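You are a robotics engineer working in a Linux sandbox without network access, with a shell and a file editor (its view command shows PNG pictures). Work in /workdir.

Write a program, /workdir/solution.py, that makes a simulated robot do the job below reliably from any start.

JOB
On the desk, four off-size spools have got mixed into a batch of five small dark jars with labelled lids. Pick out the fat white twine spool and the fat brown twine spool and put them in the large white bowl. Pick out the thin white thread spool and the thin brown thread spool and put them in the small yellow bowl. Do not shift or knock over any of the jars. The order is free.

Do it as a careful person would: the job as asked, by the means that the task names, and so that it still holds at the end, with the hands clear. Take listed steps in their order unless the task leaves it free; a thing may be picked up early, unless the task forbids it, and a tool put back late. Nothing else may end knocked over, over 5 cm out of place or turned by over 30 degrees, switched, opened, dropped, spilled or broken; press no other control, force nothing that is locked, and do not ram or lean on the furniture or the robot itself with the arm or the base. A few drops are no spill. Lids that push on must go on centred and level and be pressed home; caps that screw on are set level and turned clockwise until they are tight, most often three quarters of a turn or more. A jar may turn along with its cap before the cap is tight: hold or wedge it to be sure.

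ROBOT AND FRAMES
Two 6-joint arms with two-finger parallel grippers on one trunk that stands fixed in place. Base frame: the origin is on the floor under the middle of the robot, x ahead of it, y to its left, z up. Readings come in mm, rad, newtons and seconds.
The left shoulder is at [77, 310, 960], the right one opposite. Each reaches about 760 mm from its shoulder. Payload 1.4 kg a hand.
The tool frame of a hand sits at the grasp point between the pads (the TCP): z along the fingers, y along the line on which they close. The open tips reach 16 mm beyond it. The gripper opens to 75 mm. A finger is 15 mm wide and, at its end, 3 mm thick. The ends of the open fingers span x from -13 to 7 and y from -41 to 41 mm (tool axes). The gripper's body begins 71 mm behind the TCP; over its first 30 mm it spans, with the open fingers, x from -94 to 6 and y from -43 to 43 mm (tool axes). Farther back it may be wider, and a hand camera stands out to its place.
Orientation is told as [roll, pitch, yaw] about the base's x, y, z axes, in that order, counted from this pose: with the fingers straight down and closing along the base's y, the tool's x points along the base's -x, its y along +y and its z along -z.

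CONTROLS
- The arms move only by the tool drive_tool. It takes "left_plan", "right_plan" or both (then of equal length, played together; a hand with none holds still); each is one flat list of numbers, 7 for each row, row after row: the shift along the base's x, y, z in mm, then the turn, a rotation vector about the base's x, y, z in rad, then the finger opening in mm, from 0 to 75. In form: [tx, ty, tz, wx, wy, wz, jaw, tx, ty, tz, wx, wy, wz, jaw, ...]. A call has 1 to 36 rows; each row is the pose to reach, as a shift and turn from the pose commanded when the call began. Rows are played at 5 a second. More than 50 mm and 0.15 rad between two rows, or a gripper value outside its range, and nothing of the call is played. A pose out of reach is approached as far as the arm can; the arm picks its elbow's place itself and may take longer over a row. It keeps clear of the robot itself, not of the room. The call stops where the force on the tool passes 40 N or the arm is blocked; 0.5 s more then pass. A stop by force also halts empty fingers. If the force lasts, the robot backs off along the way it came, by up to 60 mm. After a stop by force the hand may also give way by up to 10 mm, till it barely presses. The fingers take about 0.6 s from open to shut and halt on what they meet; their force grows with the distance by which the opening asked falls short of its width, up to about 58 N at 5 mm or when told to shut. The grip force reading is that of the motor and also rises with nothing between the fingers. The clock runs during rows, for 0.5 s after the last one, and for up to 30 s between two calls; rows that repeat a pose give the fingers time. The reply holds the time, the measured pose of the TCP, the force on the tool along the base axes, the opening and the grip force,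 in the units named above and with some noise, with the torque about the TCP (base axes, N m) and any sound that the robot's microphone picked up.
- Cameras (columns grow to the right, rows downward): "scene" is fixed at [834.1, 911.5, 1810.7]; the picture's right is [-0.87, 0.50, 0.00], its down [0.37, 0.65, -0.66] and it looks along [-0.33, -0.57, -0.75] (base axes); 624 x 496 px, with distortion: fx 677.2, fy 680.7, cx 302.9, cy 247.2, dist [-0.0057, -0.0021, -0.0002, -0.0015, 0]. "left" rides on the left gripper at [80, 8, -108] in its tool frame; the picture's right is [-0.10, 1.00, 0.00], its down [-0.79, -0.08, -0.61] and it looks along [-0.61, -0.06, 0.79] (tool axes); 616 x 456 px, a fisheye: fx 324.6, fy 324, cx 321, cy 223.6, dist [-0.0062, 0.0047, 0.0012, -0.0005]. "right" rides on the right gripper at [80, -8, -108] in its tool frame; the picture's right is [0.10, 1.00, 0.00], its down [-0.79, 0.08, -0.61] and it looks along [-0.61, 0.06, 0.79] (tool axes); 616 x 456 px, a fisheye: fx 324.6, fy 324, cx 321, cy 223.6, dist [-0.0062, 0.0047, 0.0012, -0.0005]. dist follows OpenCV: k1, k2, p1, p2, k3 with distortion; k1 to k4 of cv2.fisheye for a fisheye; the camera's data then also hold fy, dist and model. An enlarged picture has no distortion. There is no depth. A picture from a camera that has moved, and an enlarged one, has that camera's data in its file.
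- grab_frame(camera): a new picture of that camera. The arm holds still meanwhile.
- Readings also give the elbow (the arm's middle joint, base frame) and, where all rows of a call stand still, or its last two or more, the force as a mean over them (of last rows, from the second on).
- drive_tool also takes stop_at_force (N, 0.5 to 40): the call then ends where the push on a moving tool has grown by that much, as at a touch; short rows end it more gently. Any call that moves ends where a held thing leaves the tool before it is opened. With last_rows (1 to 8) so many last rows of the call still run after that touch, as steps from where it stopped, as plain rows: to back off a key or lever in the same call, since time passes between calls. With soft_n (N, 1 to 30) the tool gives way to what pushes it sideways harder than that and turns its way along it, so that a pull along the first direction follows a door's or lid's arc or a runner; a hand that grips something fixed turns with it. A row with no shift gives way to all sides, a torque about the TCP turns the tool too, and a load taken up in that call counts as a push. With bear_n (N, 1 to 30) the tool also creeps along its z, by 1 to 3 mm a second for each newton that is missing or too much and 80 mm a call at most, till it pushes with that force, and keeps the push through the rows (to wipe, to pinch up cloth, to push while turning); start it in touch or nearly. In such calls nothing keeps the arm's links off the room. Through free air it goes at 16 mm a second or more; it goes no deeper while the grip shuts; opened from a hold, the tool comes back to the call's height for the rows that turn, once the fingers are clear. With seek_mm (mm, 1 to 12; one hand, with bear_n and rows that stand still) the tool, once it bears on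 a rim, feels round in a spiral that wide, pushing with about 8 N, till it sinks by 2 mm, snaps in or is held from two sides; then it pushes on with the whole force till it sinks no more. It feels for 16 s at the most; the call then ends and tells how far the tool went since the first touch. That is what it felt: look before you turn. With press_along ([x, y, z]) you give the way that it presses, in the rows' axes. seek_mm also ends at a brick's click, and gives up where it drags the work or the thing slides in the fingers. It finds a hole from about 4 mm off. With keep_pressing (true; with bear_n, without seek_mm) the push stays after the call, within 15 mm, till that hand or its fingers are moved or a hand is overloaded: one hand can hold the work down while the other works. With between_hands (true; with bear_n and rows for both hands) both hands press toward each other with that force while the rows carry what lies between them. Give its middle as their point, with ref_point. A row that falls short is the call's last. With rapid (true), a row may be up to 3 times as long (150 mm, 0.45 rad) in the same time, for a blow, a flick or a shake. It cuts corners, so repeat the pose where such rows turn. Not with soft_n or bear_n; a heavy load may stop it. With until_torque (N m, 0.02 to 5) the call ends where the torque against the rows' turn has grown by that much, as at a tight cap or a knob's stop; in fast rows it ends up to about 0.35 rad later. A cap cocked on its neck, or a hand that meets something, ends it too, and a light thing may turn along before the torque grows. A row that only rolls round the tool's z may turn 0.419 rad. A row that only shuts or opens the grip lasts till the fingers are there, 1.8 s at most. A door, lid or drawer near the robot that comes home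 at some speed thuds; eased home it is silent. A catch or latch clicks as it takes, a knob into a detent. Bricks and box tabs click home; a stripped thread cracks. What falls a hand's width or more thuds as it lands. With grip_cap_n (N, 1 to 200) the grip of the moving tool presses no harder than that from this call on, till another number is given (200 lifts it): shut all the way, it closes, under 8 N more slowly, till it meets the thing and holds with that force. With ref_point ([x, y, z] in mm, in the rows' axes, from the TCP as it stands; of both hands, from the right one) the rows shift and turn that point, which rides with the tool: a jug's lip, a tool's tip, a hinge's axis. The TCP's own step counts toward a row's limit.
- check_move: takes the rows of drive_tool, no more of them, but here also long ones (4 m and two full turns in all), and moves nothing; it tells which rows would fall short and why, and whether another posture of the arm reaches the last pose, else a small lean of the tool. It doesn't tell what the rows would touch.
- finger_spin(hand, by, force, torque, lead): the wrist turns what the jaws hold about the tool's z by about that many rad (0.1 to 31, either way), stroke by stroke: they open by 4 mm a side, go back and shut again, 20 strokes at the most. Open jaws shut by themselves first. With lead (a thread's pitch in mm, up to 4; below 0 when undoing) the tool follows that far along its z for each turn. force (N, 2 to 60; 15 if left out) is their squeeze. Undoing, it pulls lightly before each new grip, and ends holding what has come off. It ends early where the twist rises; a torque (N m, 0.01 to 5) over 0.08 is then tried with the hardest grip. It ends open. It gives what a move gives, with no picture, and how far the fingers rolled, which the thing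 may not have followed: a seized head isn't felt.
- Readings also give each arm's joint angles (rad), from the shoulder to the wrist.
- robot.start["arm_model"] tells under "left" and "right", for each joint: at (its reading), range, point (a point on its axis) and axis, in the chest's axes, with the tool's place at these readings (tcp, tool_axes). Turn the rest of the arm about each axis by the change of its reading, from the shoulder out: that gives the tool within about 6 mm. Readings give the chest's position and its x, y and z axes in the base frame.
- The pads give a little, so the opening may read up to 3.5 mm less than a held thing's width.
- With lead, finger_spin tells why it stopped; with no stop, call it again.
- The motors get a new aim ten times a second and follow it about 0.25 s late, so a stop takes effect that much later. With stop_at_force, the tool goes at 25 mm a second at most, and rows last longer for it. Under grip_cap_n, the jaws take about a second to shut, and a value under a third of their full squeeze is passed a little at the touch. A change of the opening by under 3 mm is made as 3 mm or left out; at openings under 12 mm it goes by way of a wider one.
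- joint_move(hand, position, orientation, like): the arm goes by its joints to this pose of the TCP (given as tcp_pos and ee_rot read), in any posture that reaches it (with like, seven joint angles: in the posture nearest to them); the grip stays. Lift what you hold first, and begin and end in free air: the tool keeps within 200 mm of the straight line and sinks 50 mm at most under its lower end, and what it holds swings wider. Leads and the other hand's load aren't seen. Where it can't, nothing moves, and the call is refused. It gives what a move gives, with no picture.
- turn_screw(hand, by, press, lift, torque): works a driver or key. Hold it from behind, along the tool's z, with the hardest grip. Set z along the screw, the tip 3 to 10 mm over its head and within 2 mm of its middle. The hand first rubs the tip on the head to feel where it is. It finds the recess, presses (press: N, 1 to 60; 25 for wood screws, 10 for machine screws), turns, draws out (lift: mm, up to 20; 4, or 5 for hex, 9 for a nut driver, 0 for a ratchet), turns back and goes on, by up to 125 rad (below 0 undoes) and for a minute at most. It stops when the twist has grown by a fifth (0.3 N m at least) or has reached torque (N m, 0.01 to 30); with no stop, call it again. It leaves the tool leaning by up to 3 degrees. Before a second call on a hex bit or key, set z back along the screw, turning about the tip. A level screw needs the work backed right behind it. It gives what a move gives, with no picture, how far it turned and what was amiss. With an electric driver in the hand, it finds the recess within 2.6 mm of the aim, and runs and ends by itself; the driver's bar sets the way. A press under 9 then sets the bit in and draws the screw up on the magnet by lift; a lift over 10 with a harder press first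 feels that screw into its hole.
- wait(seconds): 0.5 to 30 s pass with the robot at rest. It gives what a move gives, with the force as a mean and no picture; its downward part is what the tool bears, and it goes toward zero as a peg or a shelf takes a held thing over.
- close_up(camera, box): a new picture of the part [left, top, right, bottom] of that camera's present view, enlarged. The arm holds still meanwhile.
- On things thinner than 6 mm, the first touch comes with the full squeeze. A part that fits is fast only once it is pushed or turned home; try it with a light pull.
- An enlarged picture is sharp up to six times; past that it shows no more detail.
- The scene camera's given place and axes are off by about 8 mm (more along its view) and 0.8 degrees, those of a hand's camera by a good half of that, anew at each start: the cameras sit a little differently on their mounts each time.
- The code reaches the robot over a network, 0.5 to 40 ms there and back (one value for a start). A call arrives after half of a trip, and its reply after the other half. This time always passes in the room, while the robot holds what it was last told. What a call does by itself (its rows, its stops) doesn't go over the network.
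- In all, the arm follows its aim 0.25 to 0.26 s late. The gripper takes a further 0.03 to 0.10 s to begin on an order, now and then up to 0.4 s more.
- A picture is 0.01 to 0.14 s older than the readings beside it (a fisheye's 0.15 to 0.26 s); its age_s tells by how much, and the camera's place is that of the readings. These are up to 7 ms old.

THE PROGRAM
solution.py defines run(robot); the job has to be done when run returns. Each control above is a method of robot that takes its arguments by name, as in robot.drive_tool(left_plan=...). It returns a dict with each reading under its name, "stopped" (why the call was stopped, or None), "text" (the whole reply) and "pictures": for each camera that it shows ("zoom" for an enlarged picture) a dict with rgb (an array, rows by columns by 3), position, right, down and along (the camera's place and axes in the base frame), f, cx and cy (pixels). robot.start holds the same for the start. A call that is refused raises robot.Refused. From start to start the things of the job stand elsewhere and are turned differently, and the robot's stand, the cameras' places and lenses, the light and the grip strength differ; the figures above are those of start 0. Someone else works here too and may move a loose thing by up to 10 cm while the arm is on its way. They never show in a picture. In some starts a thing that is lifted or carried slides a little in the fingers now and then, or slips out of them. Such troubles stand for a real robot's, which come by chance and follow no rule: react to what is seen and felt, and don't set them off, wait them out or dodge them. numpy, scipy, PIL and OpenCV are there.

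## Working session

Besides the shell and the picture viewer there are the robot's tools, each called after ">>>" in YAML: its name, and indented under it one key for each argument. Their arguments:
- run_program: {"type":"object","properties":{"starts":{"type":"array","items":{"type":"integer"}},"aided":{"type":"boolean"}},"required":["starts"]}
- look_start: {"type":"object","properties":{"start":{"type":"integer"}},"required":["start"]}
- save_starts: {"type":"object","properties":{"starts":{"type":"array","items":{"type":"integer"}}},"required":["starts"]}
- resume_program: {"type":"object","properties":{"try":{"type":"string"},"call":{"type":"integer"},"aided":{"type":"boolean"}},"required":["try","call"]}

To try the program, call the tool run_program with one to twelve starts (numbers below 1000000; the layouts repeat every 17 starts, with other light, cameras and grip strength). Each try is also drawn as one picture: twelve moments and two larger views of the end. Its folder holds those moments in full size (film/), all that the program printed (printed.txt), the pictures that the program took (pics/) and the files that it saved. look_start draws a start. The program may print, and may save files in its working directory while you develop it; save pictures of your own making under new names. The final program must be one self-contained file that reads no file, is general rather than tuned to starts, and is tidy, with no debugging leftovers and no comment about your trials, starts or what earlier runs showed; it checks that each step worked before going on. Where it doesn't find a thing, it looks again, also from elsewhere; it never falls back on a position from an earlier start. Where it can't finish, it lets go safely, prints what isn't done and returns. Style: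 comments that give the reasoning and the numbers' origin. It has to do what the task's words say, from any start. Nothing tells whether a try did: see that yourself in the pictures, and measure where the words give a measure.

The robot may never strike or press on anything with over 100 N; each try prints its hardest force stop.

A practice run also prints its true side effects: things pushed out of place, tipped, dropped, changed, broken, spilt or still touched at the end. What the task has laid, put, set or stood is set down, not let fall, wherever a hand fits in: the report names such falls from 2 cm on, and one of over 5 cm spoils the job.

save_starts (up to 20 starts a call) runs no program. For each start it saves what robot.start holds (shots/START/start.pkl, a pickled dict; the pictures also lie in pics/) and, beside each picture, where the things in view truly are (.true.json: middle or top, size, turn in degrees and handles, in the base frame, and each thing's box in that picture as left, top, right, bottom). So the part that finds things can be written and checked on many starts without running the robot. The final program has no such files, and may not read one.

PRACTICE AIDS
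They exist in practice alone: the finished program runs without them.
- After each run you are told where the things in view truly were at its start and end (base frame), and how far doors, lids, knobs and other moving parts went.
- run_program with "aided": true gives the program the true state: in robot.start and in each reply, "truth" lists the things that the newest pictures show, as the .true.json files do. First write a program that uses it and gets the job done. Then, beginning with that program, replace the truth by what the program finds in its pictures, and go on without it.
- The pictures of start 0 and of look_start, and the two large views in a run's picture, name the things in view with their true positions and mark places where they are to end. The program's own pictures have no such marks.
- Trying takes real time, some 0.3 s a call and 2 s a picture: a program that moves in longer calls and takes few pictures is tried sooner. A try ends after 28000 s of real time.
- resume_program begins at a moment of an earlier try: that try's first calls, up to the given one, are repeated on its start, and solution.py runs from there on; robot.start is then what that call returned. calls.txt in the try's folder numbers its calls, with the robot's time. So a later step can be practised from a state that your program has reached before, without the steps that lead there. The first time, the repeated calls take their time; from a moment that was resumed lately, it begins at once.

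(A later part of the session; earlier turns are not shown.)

View /workdir/tmp/a.png

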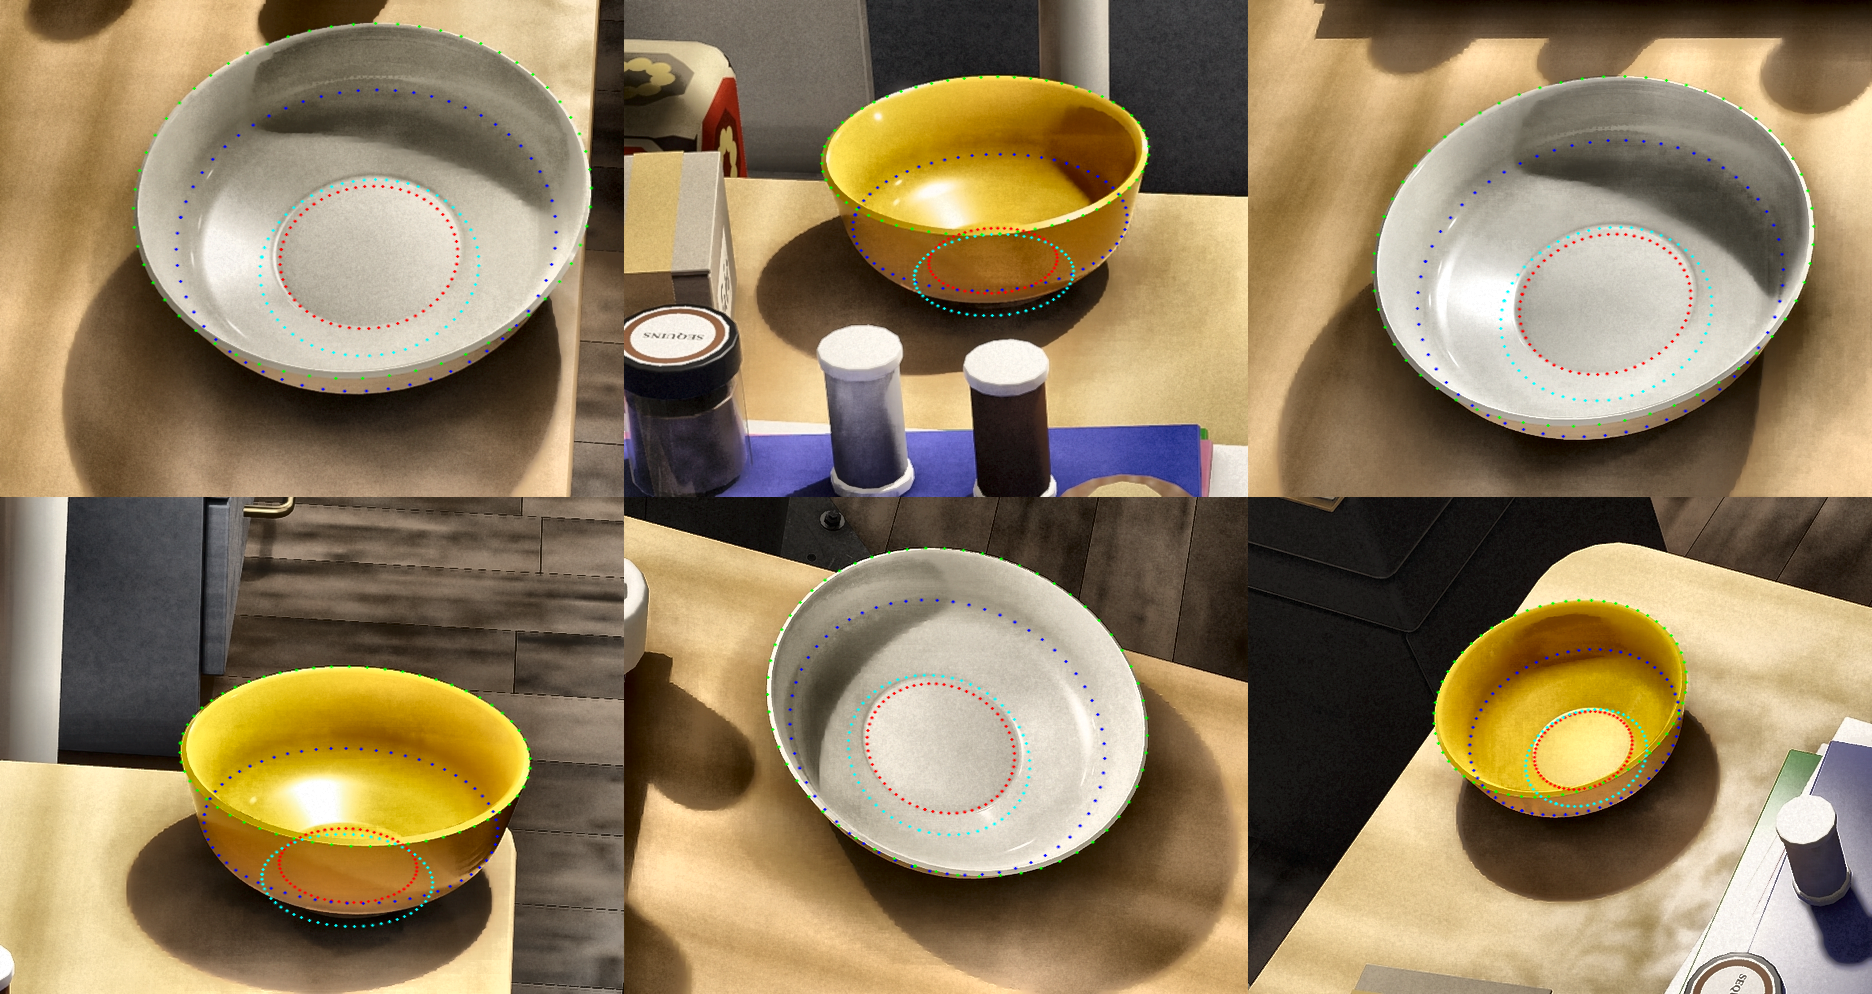

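```bash
cd /workdir && cat p1.py
```

```text
"""Sort four spools out of a batch of jars: the twine into the white bowl, the thread into the yellow.

All things of the job are round and of known size, so their outlines are fitted to the pictures.
The scene camera gives a first map of the desk. The joint readings are too rough to work between
the jars (some mm and up to 6 degrees off), so before every close move the hand's camera is fitted
to that map too. That tells where the fingers truly are, and whether a thing has been moved.

Lengths are in mm and angles in rad, in the base frame unless said otherwise.
"""
from collections import namedtuple

import cv2
import numpy as np
from scipy.spatial.transform import Rotation

UP = np.array([0., 0., 1.])
DESK_Z = 760.                          # the desk's top
FOLDER_Z = 791.                        # the top of the blue folder on which the batch stands
AREA = (360., -540., 860., 540.)       # x0, y0, x1, y1: the part of the desk that the arms can serve


def unit(v):
    return v / np.maximum(np.linalg.norm(v, axis=-1, keepdims=True), 1e-9)


def dot(a, b):
    return (a * b).sum(-1)


def turn(rotation_vector):
    return Rotation.from_rotvec(rotation_vector).as_matrix()


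def turn_between(axes_from, axes_to):
    return Rotation.from_matrix(axes_to @ np.swapaxes(axes_from, -1, -2)).as_rotvec()


def heading(yaw):
    return np.stack([np.cos(yaw), np.sin(yaw), 0 * yaw], -1)


def grid(area, step):
    x, y = np.meshgrid(np.arange(area[0], area[2], step), np.arange(area[1], area[3], step), indexing='ij')
    return np.stack([x, y], -1)


def square(centre, half):
    return centre[0] - half, centre[1] - half, centre[0] + half, centre[1] + half


# ---------------------------------------------------------------------------------------------
# What the things look like

# Boxes in (L, a, b) of CIE Lab, with a and b in percent of L + 16 so that shade hardly changes them.
# A white wall gets a wider box than a white top, as it takes on the tint of the desk or the folder.
COLOURS = {
    'white': ((30, -5, -8), (101, 6, 14)),
    'white wall': ((20, -6, -30), (101, 12, 30)),
    'black': ((0, -10, -40), (20, 18, 25)),
    'tan': ((20, -9, 18), (101, 16, 48)),
    'brown': ((6, 8, 8), (76, 34, 52)),
    'dark brown': ((2, 15, 8), (42, 40, 65)),
    'yellow': ((15, -18, 50), (101, 38, 95)),
    'blue': ((3, 12, -130), (90, 80, -30)),
}
LIGHT, DARK, EITHER = 1, -1, 0         # how the inner side of an edge compares with the outer

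Edges = namedtuple('Edges', 'place along out shade shown')


def colour_match(lab, name):
    """1 inside the colour's box, fading out over about 5 units."""
    low, high = COLOURS[name]
    c = np.concatenate([lab[..., :1], 100 * lab[..., 1:] / (lab[..., :1] + 16)], -1)
    return np.exp(-((c - np.clip(c, low, high)) ** 2).sum(-1) / 5 ** 2)


class Shape:
    """A solid of revolution, with sizes measured in enlarged pictures.

    profile: (radius, height) corners from the middle of the foot, outward and up, to the middle of the top.
    lines:   {corner: shade} for circles that show as an edge wherever they face the camera.
    rims:    {corner: shade} for circles that show only as part of the silhouette.
    walls:   {corner: shade} for the silhouette of the wall that rises from that corner.
    patches: (colour, corner, fraction of the way to the next corner) where the colour is tested.
    hollow:  a bowl's inside, as (radius, height) corners.
    """

    def __init__(self, profile, lines, rims, walls, patches, hollow=None):
        self.profile = np.array(profile, float)
        self.lines, self.rims, self.walls, self.patches = lines, rims, walls, patches
        self.hollow = None if hollow is None else np.array(hollow, float)
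        self.radius, self.height = self.profile.max(0)
        self.slopes = unit(np.diff(self.profile, axis=0))
        self.spacing = np.sqrt(self.radius)     # between edge points: 20 to 60 of them round a thing

    def _frame(self, middle, axis, eye):
        """For n poses: a function that places (radius, height, angle from the eye's side), and the eye's (r, h)."""
        foot = middle - axis * self.height / 2
        eye_h = dot(eye - foot, axis)[:, None]
        flat = eye - foot - eye_h * axis
        near = unit(flat)
        side = np.cross(axis, near)

        def put(r, h, angle):
            out = np.cos(angle)[..., None] * near[:, None] + np.sin(angle)[..., None] * side[:, None]
            return foot[:, None] + np.asarray(h)[..., None] * axis[:, None] + np.asarray(r)[..., None] * out, out
        return put, np.linalg.norm(flat, axis=1)[:, None] + 1e-6, eye_h

    def _facing(self, face, r, h, angle, eye_r, eye_h):
        """The cosine between a face's normal and the way to the eye."""
        dr, dh = self.slopes[face]
        return (dh * (eye_r * np.cos(angle) - r) - dr * (eye_h - h)) / np.hypot(eye_r, eye_h - h)

    def edges(self, middle, axis, eye):
        """The m edge points of each of n poses, as seen from the eye; every field is (n, m) or (n, m, 3)."""
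        put, eye_r, eye_h = self._frame(middle, axis, eye)
        parts = []
        for corner, shade in {**self.lines, **self.rims}.items():
            r, h = self.profile[corner]
            angle = np.linspace(0, 2 * np.pi, int(2 * np.pi * r / self.spacing), endpoint=False)
            below, above = (self._facing(face, r, h, angle, eye_r, eye_h) > 0 for face in (corner - 1, corner))
            place, out = put(r, h, angle)
            shown = below != above
            if corner in self.lines:
                shown |= below & (self._facing(corner, r, h, angle, eye_r, eye_h) > .1)
            parts.append((place, np.cross(axis[:, None], out), out, np.full(shown.shape, shade), shown))
        for corner, shade in self.walls.items():
            (r, h0), (_, h1) = self.profile[corner:corner + 2]
            h = np.arange(h0 + self.spacing / 2, h1, self.spacing)
            angle = np.arccos(np.minimum(r / eye_r, 1)) * np.repeat([-1, 1], len(h))
            place, out = put(r, np.tile(h, 2), angle)
            parts.append((place, axis[:, None] + 0 * out, out, np.full(angle.shape, shade), abs(angle) > .3))
        return Edges(*(np.concatenate(field, 1) for field in zip(*parts)))

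    def colour_points(self, middle, axis, eye):
        """For each patch: its colour, its points (n, 5, 3) and which of them face the eye."""
        put, eye_r, eye_h = self._frame(middle, axis, eye)
        for colour, corner, fraction in self.patches:
            r, h = self.profile[corner] + fraction * (self.profile[corner + 1] - self.profile[corner])
            angle = np.linspace(-1, 1, 5) * (.7 if self.slopes[corner, 1] else 2.5)
            yield colour, put(r, h, angle)[0], self._facing(corner, r, h, angle, eye_r, eye_h) > .25


def thread_spool(colour):
    """Thread between two white flanges."""
    return Shape([(0, 0), (13.3, 0), (13.3, 3), (11.8, 3), (11.8, 49), (13.3, 49), (13.3, 52), (0, 52)],
                 {6: LIGHT}, {1: LIGHT}, {3: EITHER}, [('white', 6, .5), (colour, 3, .35), (colour, 3, .7)])


def twine_spool(top, wall):
    """A ball of twine with round shoulders; its tan core stands out by 4 mm."""
    return Shape([(0, 0), (21, 0), (24.3, 4), (24.3, 54), (21, 58), (11.3, 58), (11.3, 62), (0, 62)],
                 {6: EITHER}, {1: EITHER, 2: EITHER, 3: EITHER, 4: EITHER}, {2: EITHER},
                 [('tan', 6, .5), (top, 4, .3), (wall, 2, .35), (wall, 2, .7)])


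def bowl(radius, height, colour, hollow):
    """To the cameras a bowl is its rim and the colour within it."""
    return Shape([(0, 0), (.5 * radius, 0), (.85 * radius, .45 * height), (radius, height), (0, height)],
                 {3: EITHER}, {}, {}, [(colour, 3, .15), (colour, 3, .3)], hollow)


SHAPES = {
    # A jar is told by its black lid and the white middle of its label.
    'jar': Shape([(0, 0), (19, 0), (19, 39), (20.5, 39), (20.5, 51), (13.4, 51), (0, 51)],
                 {5: LIGHT}, {4: DARK}, {3: DARK}, [('white', 5, .35), ('black', 3, .5)]),
    'white thread spool': thread_spool('white wall'),
    'brown thread spool': thread_spool('dark brown'),
    'white twine spool': twine_spool('white', 'white wall'),
    'brown twine spool': twine_spool('brown', 'brown'),
    'white bowl': bowl(94, 52, 'white wall', [(0, 6), (38, 6), (62, 13), (79, 27), (90, 52)]),
    'yellow bowl': bowl(59.7, 51, 'yellow', [(0, 6), (24, 6), (39, 13), (50, 27), (56, 51)]),
}


class Thing:
    def __init__(self, name, middle, axis=UP):
        self.name, self.shape = name, SHAPES[name]
        self.middle, self.axis = np.array(middle, float), np.array(axis, float)

    @property
    def is_bowl(self):
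        return self.shape.hollow is not None

    @property
    def upright(self):
        return self.axis[2] > .8

    def edges(self, eye):
        return Edges(*(field[0] for field in self.shape.edges(self.middle[None], self.axis[None], eye)))

    def rings(self):
        """The profile's corners swept round the axis: (corners, 20, 3)."""
        u = unit(np.cross(self.axis, UP if abs(self.axis[2]) < .9 else [1., 0., 0.]))
        angle = np.linspace(0, 2 * np.pi, 20, endpoint=False)[:, None]
        out = np.cos(angle) * u + np.sin(angle) * np.cross(self.axis, u)
        r, h = self.shape.profile.T[..., None, None]
        return self.middle + (h - self.shape.height / 2) * self.axis + r * out

    def top_at(self, xy):
        """The height of its upper surface over these places, 0 beside it."""
        shape, d = self.shape, xy - self.middle[:2]
        if self.upright:
            r = np.linalg.norm(d, axis=-1)
            h = np.interp(r, *shape.hollow.T) if self.is_bowl else shape.height
            lean = (1 - self.axis[2] ** 2) ** .5 * shape.height / 2
            return np.where(r < shape.radius + lean, self.middle[2] - shape.height / 2 + h, 0)
        way = unit(self.axis[:2])
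        along, across = d @ way, d @ [-way[1], way[0]]
        bulge = np.sqrt(np.maximum(shape.radius ** 2 - across ** 2, 0))
        return np.where((abs(along) < shape.height / 2) & (bulge > 0), self.middle[2] + along * self.axis[2] + bulge, 0)


# ---------------------------------------------------------------------------------------------
# Fitting outlines to pictures

def sample(image, uv, border=cv2.BORDER_REPLICATE):
    """The image's values at any array of pixel places (folded into rows, as cv2.remap limits their length)."""
    flat = uv.reshape(-1, 2).astype(np.float32)
    folded = np.resize(flat, (len(flat) // 1024 + 1, 1024, 2))
    values = cv2.remap(image, folded, None, cv2.INTER_LINEAR, borderMode=border)
    return values.reshape(-1, *image.shape[2:])[:len(flat)].reshape(uv.shape[:-1] + image.shape[2:])


class View:
    """A picture and its camera, whose pose (eye, axes) can be corrected by fitting."""

    def __init__(self, picture):
        self.eye = np.array(picture['position'], float)
        self.axes = Rotation.from_matrix(np.array([picture[k] for k in ('right', 'down', 'along')]).T).as_matrix()
        self.f = np.array([picture['f'], picture.get('fy', picture['f'])])
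        self.centre = np.array([picture['cx'], picture['cy']])
        self.fisheye = picture['dist'] if picture.get('model') == 'fisheye' else None
        smooth = cv2.GaussianBlur(picture['rgb'].astype(np.float32) / 255, (0, 0), .7)
        self.lab = cv2.cvtColor(smooth, cv2.COLOR_RGB2Lab)
        self.blind = np.zeros(self.lab.shape[:2], np.uint8)     # 1 where the robot is in the way
        self._fields = {}

    def lens(self, c):
        if self.fisheye is None:
            return self.centre + self.f * c[..., :2] / np.maximum(c[..., 2:], 1)
        r = np.hypot(c[..., 0], c[..., 1]) + 1e-9
        angle = np.arctan2(r, c[..., 2])
        bent = angle * np.polyval([*self.fisheye[::-1], 1], angle ** 2)
        return self.centre + self.f * c[..., :2] * (bent / r)[..., None]

    def project(self, points):
        return self.lens((points - self.eye) @ self.axes)

    def move(self, change, pivot):
        """Shift the camera by change[:3] and turn it by change[3:] about the pivot."""
        self.eye = pivot + turn(change[3:]) @ (self.eye - pivot) + change[:3]
        self.axes = turn(change[3:]) @ self.axes

    def paint(self, image, points, value):
        corners = np.clip(self.project(points.reshape(-1, 3)), -3000, 3000).round().astype(np.int32)
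        cv2.fillConvexPoly(image, cv2.convexHull(corners), value)

    def range_to(self, middle):
        """Of two things on a desk, the one that is nearer in plan hides the other."""
        return np.linalg.norm((middle - self.eye)[..., :2], axis=-1) + 1

    def cover(self, things):
        """For each pixel the range of the nearest of these things; 0 for the robot and the picture's margin."""
        layers = []
        for thing in things:
            hull = np.zeros_like(self.blind)
            self.paint(hull, thing.rings(), 1)
            if thing.is_bowl:                   # only its near wall hides anything
                self.paint(hull, thing.rings()[-2], 0)
            layers.append((hull, self.range_to(thing.middle) - thing.is_bowl * thing.shape.radius))
        cover = np.where(self.blind, 0, 1e4).astype(np.float32)
        for hull, distance in layers:
            cover[(hull > 0) & (cover > distance)] = distance
        return cv2.erode(cover, np.ones((5, 5)), borderValue=0)

    def sees(self, cover, uv, middle, shape):
        own = self.range_to(middle) - (shape.hollow is not None) * shape.radius
        return sample(cover, uv, cv2.BORDER_CONSTANT) > np.maximum(own[..., None] - .5, .5)

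    def edge_pixels(self, edges):
        """Where edge points lie in the picture, and their outward normals there."""
        uv = self.project(edges.place)
        along = unit(self.project(edges.place + edges.along) - uv)
        normal = np.stack([along[..., 1], -along[..., 0]], -1)
        return uv, normal * np.sign(dot(normal, self.project(edges.place + edges.out) - uv))[..., None]

    def edge_support(self, uv, normal, shade, blur):
        """Near 1 on an edge that runs and is shaded as expected, however faint; near 0 elsewhere.

        A blur of some pixels lets an edge be felt from that far off.
        """
        if not self._fields:
            gx, gy = (cv2.Sobel(self.lab, cv2.CV_32F, dx, 1 - dx, scale=1 / 8) for dx in (1, 0))
            xx, yy, xy = dot(gx, gx), dot(gy, gy), dot(gx, gy)
            total = xx + yy + 1.5 ** 2          # slopes under 1.5 Lab units a pixel are grain
            crest = np.sqrt((xx + yy) / (cv2.dilate(xx + yy, np.ones((5, 5))) + 1e-3))
            self._fields[0] = crest[..., None] * np.dstack(
                [(xx - yy) / total, 2 * xy / total, gx[..., 0] / np.sqrt(total), gy[..., 0] / np.sqrt(total)])
        if blur not in self._fields:
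            self._fields[blur] = cv2.GaussianBlur(self._fields[0], (0, 0), blur)
        field, nx, ny = sample(self._fields[blur], uv), normal[..., 0], normal[..., 1]
        runs = field[..., 0] * (nx * nx - ny * ny) + field[..., 1] * 2 * nx * ny
        return np.where(shade == EITHER, runs, (runs - shade * dot(field[..., 2:], normal)) / 2)

    def nearest_edges(self, uv, normal, shade, reach):
        """How many pixels along each normal the nearest fitting edge lies, and a weight for its strength."""
        offsets = np.arange(-reach - 1.5, reach + 1.6, .5)
        line = sample(self.lab, uv[:, None] + offsets[:, None] * normal[:, None])
        slope = (line[:, 4:] - line[:, :-4]) / 2
        strength = np.linalg.norm(slope, axis=2) * (slope[..., 0] * shade[:, None] <= 0)
        before, here, after, offsets = strength[:, :-2], strength[:, 1:-1], strength[:, 2:], offsets[3:-3]
        merit = (here >= before) * (here > after) * here / (here + 4) * np.exp(-2 * (offsets / reach) ** 2)
        best = np.arange(len(uv)), merit.argmax(1)
        between = .25 * (after - before)[best] / np.maximum((2 * here - before - after)[best], 1e-3)
        weight = (merit[best] > 0) * here[best] ** 2 / (here[best] ** 2 + 2 ** 2)
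        return offsets[best[1]] + np.clip(between, -.5, .5), weight

    def seen_edges(self, things, others=()):
        """The edge points of the things that nothing hides, and the index of each point's thing."""
        cover, parts = self.cover([*things, *others]), []
        for thing in things:
            edges = thing.edges(self.eye)
            seen = edges.shown & self.sees(cover, self.project(edges.place), thing.middle, thing.shape)
            parts.append([field[seen] for field in edges])
        owner = np.repeat(np.arange(len(things)), [len(part[0]) for part in parts])
        return Edges(*(np.concatenate(field) for field in zip(*parts))), owner

    def colour_score(self, shape, middle, axis, cover):
        """How well n poses of a shape match in colour; a hidden patch counts as a fair match."""
        score = np.ones(len(middle))
        for colour, points, facing in shape.colour_points(middle, axis, self.eye):
            uv = self.project(points)
            seen = facing & self.sees(cover, uv, middle, shape)
            score *= ((seen * colour_match(sample(self.lab, uv), colour)).sum(1) + .45) / (seen.sum(1) + .5)
        return score

    def edge_score(self, shape, middle, axis, cover, blur=0):
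        """How well n poses of a shape match in outline, and the share of each outline that is in sight."""
        edges = shape.edges(middle, axis, self.eye)
        uv, normal = self.edge_pixels(edges)
        seen = edges.shown & self.sees(cover, uv, middle, shape)
        support = self.edge_support(uv, normal, edges.shade, blur)
        count, whole = seen.sum(1), edges.shown.sum(1)
        return (seen * support).sum(1) / (.8 * count + .2 * whole + 1), count / np.maximum(whole, 1)

    def judge(self, thing, others):
        """The thing's score where it is thought to be (0 to 1), and the share of it that is in sight."""
        pose = thing.shape, thing.middle[None], thing.axis[None], self.cover(others)
        outline, in_sight = self.edge_score(*pose)
        return float(outline[0] * np.sqrt(self.colour_score(*pose)[0])), float(in_sight[0])

    def align(self, edges, pivot, spread):
        """Search the camera's pose, about `spread` round the present one, by breeding the best guesses."""
        rng = np.random.default_rng(0)
        normal = self.edge_pixels(edges)[1]
        pool = rng.normal(size=(3000, 6)) * spread
        for blur in (6, 4, 4, 2.5, 2.5, 1.5, 1.5):
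            local = ((edges.place - pivot - pool[:, None, :3]) @ turn(pool[:, 3:]) + pivot - self.eye) @ self.axes
            uv = self.lens(local)
            free = sample(1 - self.blind, uv, cv2.BORDER_CONSTANT)
            score = (self.edge_support(uv, normal, edges.shade, blur) * free).sum(1)
            best = pool[np.argsort(-score * np.exp(-.01 * ((pool / spread) ** 2).sum(1)))[:60]]
            a, b, c = rng.integers(len(best), size=(3, 700))
            stir = rng.normal(size=(700, 6)) * spread * blur / 100
            pool = np.vstack([best, best[a // 2] + (best[b] - best[c]) / 2 + stir])
        self.move(best[0], pivot)

    def refine(self, edges_now, things, prior, pivot):
        """Move the camera and the things until the outlines lie on the picture's edges.

        This is a Kalman update, repeated while the search for edges narrows. The unknowns are a shift and a
        turn of the camera and then of each thing; prior is their covariance, and the new one is returned.
        """
        total, identity = np.zeros(len(prior)), np.eye(len(prior))
        for reach in (5, 4, 3, 3, 2, 2):
            edges, owner = edges_now()
            uv, normal = self.edge_pixels(edges)
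            miss, weight = self.nearest_edges(uv, normal, edges.shade, reach)
            pull = np.stack([dot(self.project(edges.place + step) - uv, normal) for step in np.eye(3)], 1)
            slopes = np.hstack([-pull, -np.cross(edges.place - pivot, pull)] + [
                np.hstack([pull, np.cross(edges.place - thing.middle, pull)]) * (owner == i)[:, None]
                for i, thing in enumerate(things)])
            change = 0 * total
            for _ in range(3):
                # Stray edges count less (Cauchy); 2 px a point allows for errors that neighbours share.
                trust = weight / (1 + ((miss - slopes @ change) / (.35 * reach)) ** 2) / 2 ** 2
                information = slopes.T @ (trust[:, None] * slopes)
                posterior = np.linalg.solve(identity + prior @ information, prior)
                change = posterior @ (slopes.T @ (trust * miss) + information @ total) - total
            total += change
            self.move(change[:6], pivot)
            for thing, part in zip(things, change[6:].reshape(-1, 6)):
                thing.middle, thing.axis = thing.middle + part[:3], turn(part[3:]) @ thing.axis
        return (posterior + posterior.T) / 2

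    def find(self, name, middle, axis, others, slack, count=4):
        """The best few matches for a thing among the given poses, refined, as (score, thing), best first."""
        shape, cover = SHAPES[name], self.cover(others)
        uv = self.project(middle)
        inside = ((uv > -20) & (uv < np.add(self.blind.shape[::-1], 20))).all(1)
        middle, axis = middle[inside], axis[inside]
        colour = self.colour_score(shape, middle, axis, cover)
        likely = np.flatnonzero(colour > .15)
        if not len(likely):
            return []
        middle, axis, colour = middle[likely], axis[likely], colour[likely]
        # Blur by about 1.5 mm, half the step between the poses.
        blur = float(np.clip(round(1.5 * self.f[0] / np.median(np.linalg.norm(middle - self.eye, axis=1))), 1, 4))
        batches = np.array_split(np.arange(len(middle)), len(middle) // 3000 + 1)
        score = np.concatenate([self.edge_score(shape, middle[b], axis[b], cover, blur)[0] for b in batches])
        score *= np.sqrt(colour)
        found = []
        while len(found) < count and score.max() > .02:
            best = score.argmax()
            score[np.linalg.norm(middle - middle[best], axis=1) < 10] = 0
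            thing = Thing(name, middle[best], axis[best])
            prior = np.diag(np.r_[np.zeros(6), slack] ** 2)
            self.refine(lambda: self.seen_edges([thing], others), [thing], prior, self.eye)
            found.append((self.judge(thing, others)[0], thing))
        return sorted(found, key=lambda match: -match[0])
```

```bash
cd /workdir && cat kin.py collect2.py data2.py t4.py mont.py; ls; ls runs
```

```text
import numpy as np
from scipy.spatial.transform import Rotation as Rot
DOWN=np.diag([-1.,1.,-1.])
def tool_axes(yaw,tilt):
    yaw,tilt=np.broadcast_arrays(yaw,tilt)
    return Rot.from_euler('yz',np.stack([-tilt,yaw],-1)).as_matrix()@DOWN
class Kin:
    def __init__(s,start,side):
        m=start['arm_model'][side]
        C=np.array(start['chest axes']).T; c=np.array(start['chest position'])
        keep=[i for i,(lo,hi) in enumerate(m['range']) if hi>lo]
        s.at=np.array(m['at'])[keep]; s.range=np.array(m['range'])[keep]
        s.point=np.array(m['point'])[keep]@C.T+c
        s.axis=np.array(m['axis'])[keep]@C.T; s.axis/=np.linalg.norm(s.axis,axis=1)[:,None]
        s.tcp=C@m['tcp']+c; s.R=Rot.from_matrix(C@np.array(m['tool_axes']).T).as_matrix()
    def fk(s,q):
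        n=len(q); R=np.tile(np.eye(3),(n,1,1)); t=np.zeros((n,3)); ax=[];pt=[]
        for j in range(6):
            ax.append(R@s.axis[j]); pt.append(R@s.point[j]+t)
            R=R@Rot.from_rotvec(np.outer(q[:,j]-s.at[j],s.axis[j])).as_matrix()
            t=pt[-1]-R@s.point[j]
        return R@s.tcp+t,R@s.R,np.stack(ax,1),np.stack(pt,1)
    def ik(s,p,R,margin=0.0):
        q=np.tile(s.at,(len(p),1))
        for _ in range(40):
            P,Q,ax,pt=s.fk(q)
            e=np.hstack([p-P,200*Rot.from_matrix(R@Q.transpose(0,2,1)).as_rotvec()])
            J=np.concatenate([np.cross(ax,P[:,None]-pt),200*ax],2)
            dq=np.linalg.solve(J@J.transpose(0,2,1)+100*np.eye(6),(J@e[...,None]))[...,0]
            dq*=np.minimum(1,0.3/np.maximum(np.abs(dq).max(1,keepdims=True),1e-9))
            q=np.clip(q+dq,s.range[:,0]+margin,s.range[:,1]-margin)
        return q,np.linalg.norm(e,axis=1)
import numpy as np
from scipy.spatial.transform import Rotation as Rot
DOWN=np.diag([-1.,1.,-1.])
def tool_axes(yaw,tilt):
    yaw,tilt=np.broadcast_arrays(yaw,tilt)
    return Rot.from_euler('yz',np.stack([-tilt,yaw],-1)).as_matrix()@DOWN
class Kin:
    def __init__(s,start,side):
        m=start['arm_model'][side]
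        C=np.array(start['chest axes']).T; c=np.array(start['chest position'])
        keep=[i for i,(lo,hi) in enumerate(m['range']) if hi>lo]
        s.at=np.array(m['at'])[keep]; s.range=np.array(m['range'])[keep]
        s.point=np.array(m['point'])[keep]@C.T+c
        s.axis=np.array(m['axis'])[keep]@C.T; s.axis/=np.linalg.norm(s.axis,axis=1)[:,None]
        s.tcp=C@m['tcp']+c; s.R=Rot.from_matrix(C@np.array(m['tool_axes']).T).as_matrix()
    def fk(s,q):
        n=len(q); R=np.tile(np.eye(3),(n,1,1)); t=np.zeros((n,3)); ax=[];pt=[]
        for j in range(6):
            ax.append(R@s.axis[j]); pt.append(R@s.point[j]+t)
            R=R@Rot.from_rotvec(np.outer(q[:,j]-s.at[j],s.axis[j])).as_matrix()
            t=pt[-1]-R@s.point[j]
        return R@s.tcp+t,R@s.R,np.stack(ax,1),np.stack(pt,1)
    def ik(s,p,R,margin=0.0):
        q=np.tile(s.at,(len(p),1))
        for _ in range(40):
            P,Q,ax,pt=s.fk(q)
            e=np.hstack([p-P,200*Rot.from_matrix(R@Q.transpose(0,2,1)).as_rotvec()])
            J=np.concatenate([np.cross(ax,P[:,None]-pt),200*ax],2)
            dq=np.linalg.solve(J@J.transpose(0,2,1)+100*np.eye(6),(J@e[...,None]))[...,0]
            dq*=np.minimum(1,0.3/np.maximum(np.abs(dq).max(1,keepdims=True),1e-9))
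            q=np.clip(q+dq,s.range[:,0]+margin,s.range[:,1]-margin)
        return q,np.linalg.norm(e,axis=1)
import cv2, pickle
def proj(p,X):
    d=np.asarray(X,float)-p['position']
    z=d@p['along']
    return np.stack([p['cx']+p['f']*(d@p['right'])/z,p['cy']+p.get('fy',p['f'])*(d@p['down'])/z],-1)
class Arm:
    def __init__(s,robot,side):
        s.robot=robot; s.side=side; s.k=Kin(robot.start,side); s.read(robot.start); s.jaw=75
    def read(s,r):
        s.r=r; s.p=np.array(r[s.side+'_tcp_pos']); s.R=Rot.from_euler('xyz',r[s.side+'_ee_rot']).as_matrix()@DOWN
    def go(s,p,R,jaw=None,step=30):
        if jaw is not None: s.jaw=jaw
        d=np.array(p)-s.p; w=Rot.from_matrix(R@s.R.T).as_rotvec()
        n=int(max(1,np.ceil(np.linalg.norm(d)/step),np.ceil(np.linalg.norm(w)/0.1)))
        plan=[float(v) for i in range(1,n+1) for v in [*(d*i/n),*(w*i/n),s.jaw]]
        r=s.robot.drive_tool(**{s.side+'_plan':plan}); s.read(r); moves.append(dict(side=s.side,d=d,w=w,r={k:v for k,v in r.items() if k not in('pictures','truth','text')}))
        if r['stopped']: print(s.side,'go',np.round(p),'err',np.round(s.p-p,1),np.round(np.degrees(Rot.from_matrix(s.R@R.T).as_rotvec()),1),r[s.side+'_force'],r['stopped'],r['t'])
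log=[]; moves=[]
def keep(r,cam,tag,arm=None):
    log.append(dict(tag=tag,cam=cam,pic=list(r['pictures'].values())[0],truth=r['truth'],read={k:v for k,v in arm.r.items() if k not in('pictures','truth','text')} if arm else None))
def zoom(robot,c,half,tag):
    p=robot.start['pictures']['scene']
    pts=np.array(c)+np.array([[a*half[0],b*half[1],z] for a in(-1,1) for b in (-1,1) for z in (-30,35)])
    uv=proj(p,pts); lo=np.maximum(uv.min(0),0); hi=np.minimum(uv.max(0),[624,496])
    keep(robot.close_up(camera='scene',box=[int(v) for v in [*lo,*hi]]),'scene',tag)
def run(robot):
    T=robot.start['truth']
    A={s:Arm(robot,s) for s in('left','right')}
    tw=[np.array(t['centre']) for t in T if t['name']=='twine spool']; th=[np.array(t['centre']) for t in T if t['name']=='thread spool']
    B={'left':[np.array(t['centre']) for t in T if t['name']=='bowl'][0],'right':[np.array(t['centre']) for t in T if t['name']=='glazed bowl'][0]}
    mid=tw[0]+[110,-85,0]
    park=lambda a,sg:a.go([230,sg*480,1010],tool_axes(sg*0.8,0.),75)
    park(A['left'],1); park(A['right'],-1)
    zoom(robot,[560,0,790],(150,420),'full')
    zoom(robot,mid,(150,130),'mat')
    for side,sg,S in(('left',1,tw),('right',-1,th)):
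        a=A[side]; base=np.array([60,sg*300,0])
        def at(c,back,z,tilt,jaw=75,dy=0):
            v=(c-base)[:2]; yaw=np.arctan2(v[1],v[0]); u=v/np.linalg.norm(v)
            a.go([*(c[:2]-back*u),z],tool_axes(yaw+dy,np.radians(tilt)),jaw)
            a.read(robot.wait(seconds=0.5))
        v=(mid-base)[:2]; d=np.linalg.norm(v)
        at(mid,d-470,960,15); keep(robot.grab_frame(camera=side),side,'survey',a)
        for c in S:
            d=np.linalg.norm((c-base)[:2]); tilt=max(25,(d-600)/4.2+37)
            at(c,20,920,tilt+3); keep(robot.grab_frame(camera=side),side,'high',a)
            at(c,0,878,tilt+3,75 if side=='left' else 48); keep(robot.grab_frame(camera=side),side,'low',a)
            at(c,20,930,tilt+3)
        c=B[side]; d=np.linalg.norm((c-base)[:2]); tilt=max(25,(d-600)/4.2+37)
        at(c,0,900,tilt); keep(robot.grab_frame(camera=side),side,'bowl',a)
        at(c,100,960,tilt)
        park(a,sg)
        zoom(robot,B[side],(100,100),'bowl')
    pickle.dump(dict(log=log,moves=moves,start={k:v for k,v in robot.start.items() if k!='pictures'}),open('log.pkl','wb'))
import pickle,glob,numpy as np,cv2
from p1 import *
DOWN=np.diag([-1.,1.,-1.])
NAMES={'white twine':'white twine spool','brown twine':'brown twine spool','white thread':'white thread spool','brown thread':'brown thread spool'}
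def fits():
    import vis
    for n,l in pickle.load(open('tmp/fits.pkl','rb')):
        v=View(l['pic']); v.eye,v.axes=l['fit']
        TT=[Thing(NAMES.get(t.kind,t.kind),t.middle) for t in l['TT']]
        if l['cam']!='scene':
            r=l['read']; s=l['cam']; P=np.array(r[s+'_tcp_pos']); R=Rotation.from_euler('xyz',r[s+'_ee_rot']).as_matrix()@DOWN; jaw=r[s+'_gripper_width']
            v0=View(l['pic'])
            for sg in(-1,1):
                pts=np.array([[x,sg*(jaw/2+y),16-s] for s,xs,t in((0,(-6,6),3),(28,(-30,6),7),(76,(-95,6),24),(90,(-95,6),24)) for x in xs for y in (0,t)])
                v0.paint(v.blind,P+pts@R.T,1)
            v.blind[335:]=1; v.blind=cv2.dilate(v.blind,np.ones((11,11)))
        yield n,l,v,TT
from data2 import *
import time
from collections import defaultdict
S=defaultdict(list); t0=time.time(); k=0
for n,l,v,TT in fits():
    if l['tag'] not in('mat','survey','low'): continue
    k+=1
    if l['tag']=='low' and k%2: continue
    for t in TT[4:]:
        others=[u for u in TT if u is not t]
        sc,vis=v.judge(t,others)
        if vis<.35: continue
        xy=grid(square(t.middle+[.7,1.1,0],130),3).reshape(-1,2); z=t.middle[2]
        free=np.all([np.linalg.norm(xy-u.middle[:2],axis=1)>u.shape.radius+t.shape.radius-4 for u in others],0); xy=xy[free]
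        m=np.c_[xy,0*xy[:,0]+z]
        F=v.find(t.name,m,np.tile(UP,(len(m),1)),others,[3,3,0,0,0,0])
        tp=[s for s,u in F if np.linalg.norm(u.middle-t.middle)<4]; fp=[s for s,u in F if np.linalg.norm(u.middle-t.middle)>=4]
        S[(l['cam']=='scene',t.name)].append((sc,max(tp,default=0),max(fp,default=0)))
        if max(tp,default=0)<max(fp,default=0)+.1 or sc<.35: print(n,l['cam'],l['tag'],t.name,'vis %.2f sc %.2f'%(vis,sc),[(round(s,2),(u.middle-t.middle)[:2].round().tolist()) for s,u in F[:3]])
for k in sorted(S):
    a=np.array(S[k]); print(k,len(a),'judge',np.percentile(a[:,0],[0,10,50]).round(2),'found',np.percentile(a[:,1],[0,10,50]).round(2),'fp',np.percentile(a[:,2],[50,90,100]).round(2))
print(time.time()-t0)
import cv2, numpy as np
def montage(ims,path,cols=3,w=624,h=497,labels=None):
    rows=(len(ims)+cols-1)//cols
    out=np.zeros((rows*h,cols*w,3),np.uint8)
    for k,i in enumerate(ims):
        s=min(w/i.shape[1],h/i.shape[0])
        if abs(s-1)>0.03 or s<1: i=cv2.resize(i,(int(i.shape[1]*s),int(i.shape[0]*s)),interpolation=cv2.INTER_AREA if s<1 else cv2.INTER_CUBIC)
        if i.ndim==2: i=np.dstack([i]*3)
        y=(k//cols)*h; x=(k%cols)*w
        out[y:y+i.shape[0],x:x+i.shape[1]]=i[...,::-1]
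        if labels: cv2.putText(out,str(labels[k]),(x+5,y+16),0,0.5,(0,255,0),1)
    cv2.imwrite(path,out)
collect1.py
collect2.py
data.py
data2.py
kin.py
mont.py
p1.py
pics
runs
shots
solution.py
start0
t1.py
t2.py
t3.py
t4.py
t5.py
tmp
vis.py
002_start7
003_start12
003_start8
004_start9
005_start0
005_start11
005_start13
005_start14
005_start16
005_start3
005_start4
005_start9
```

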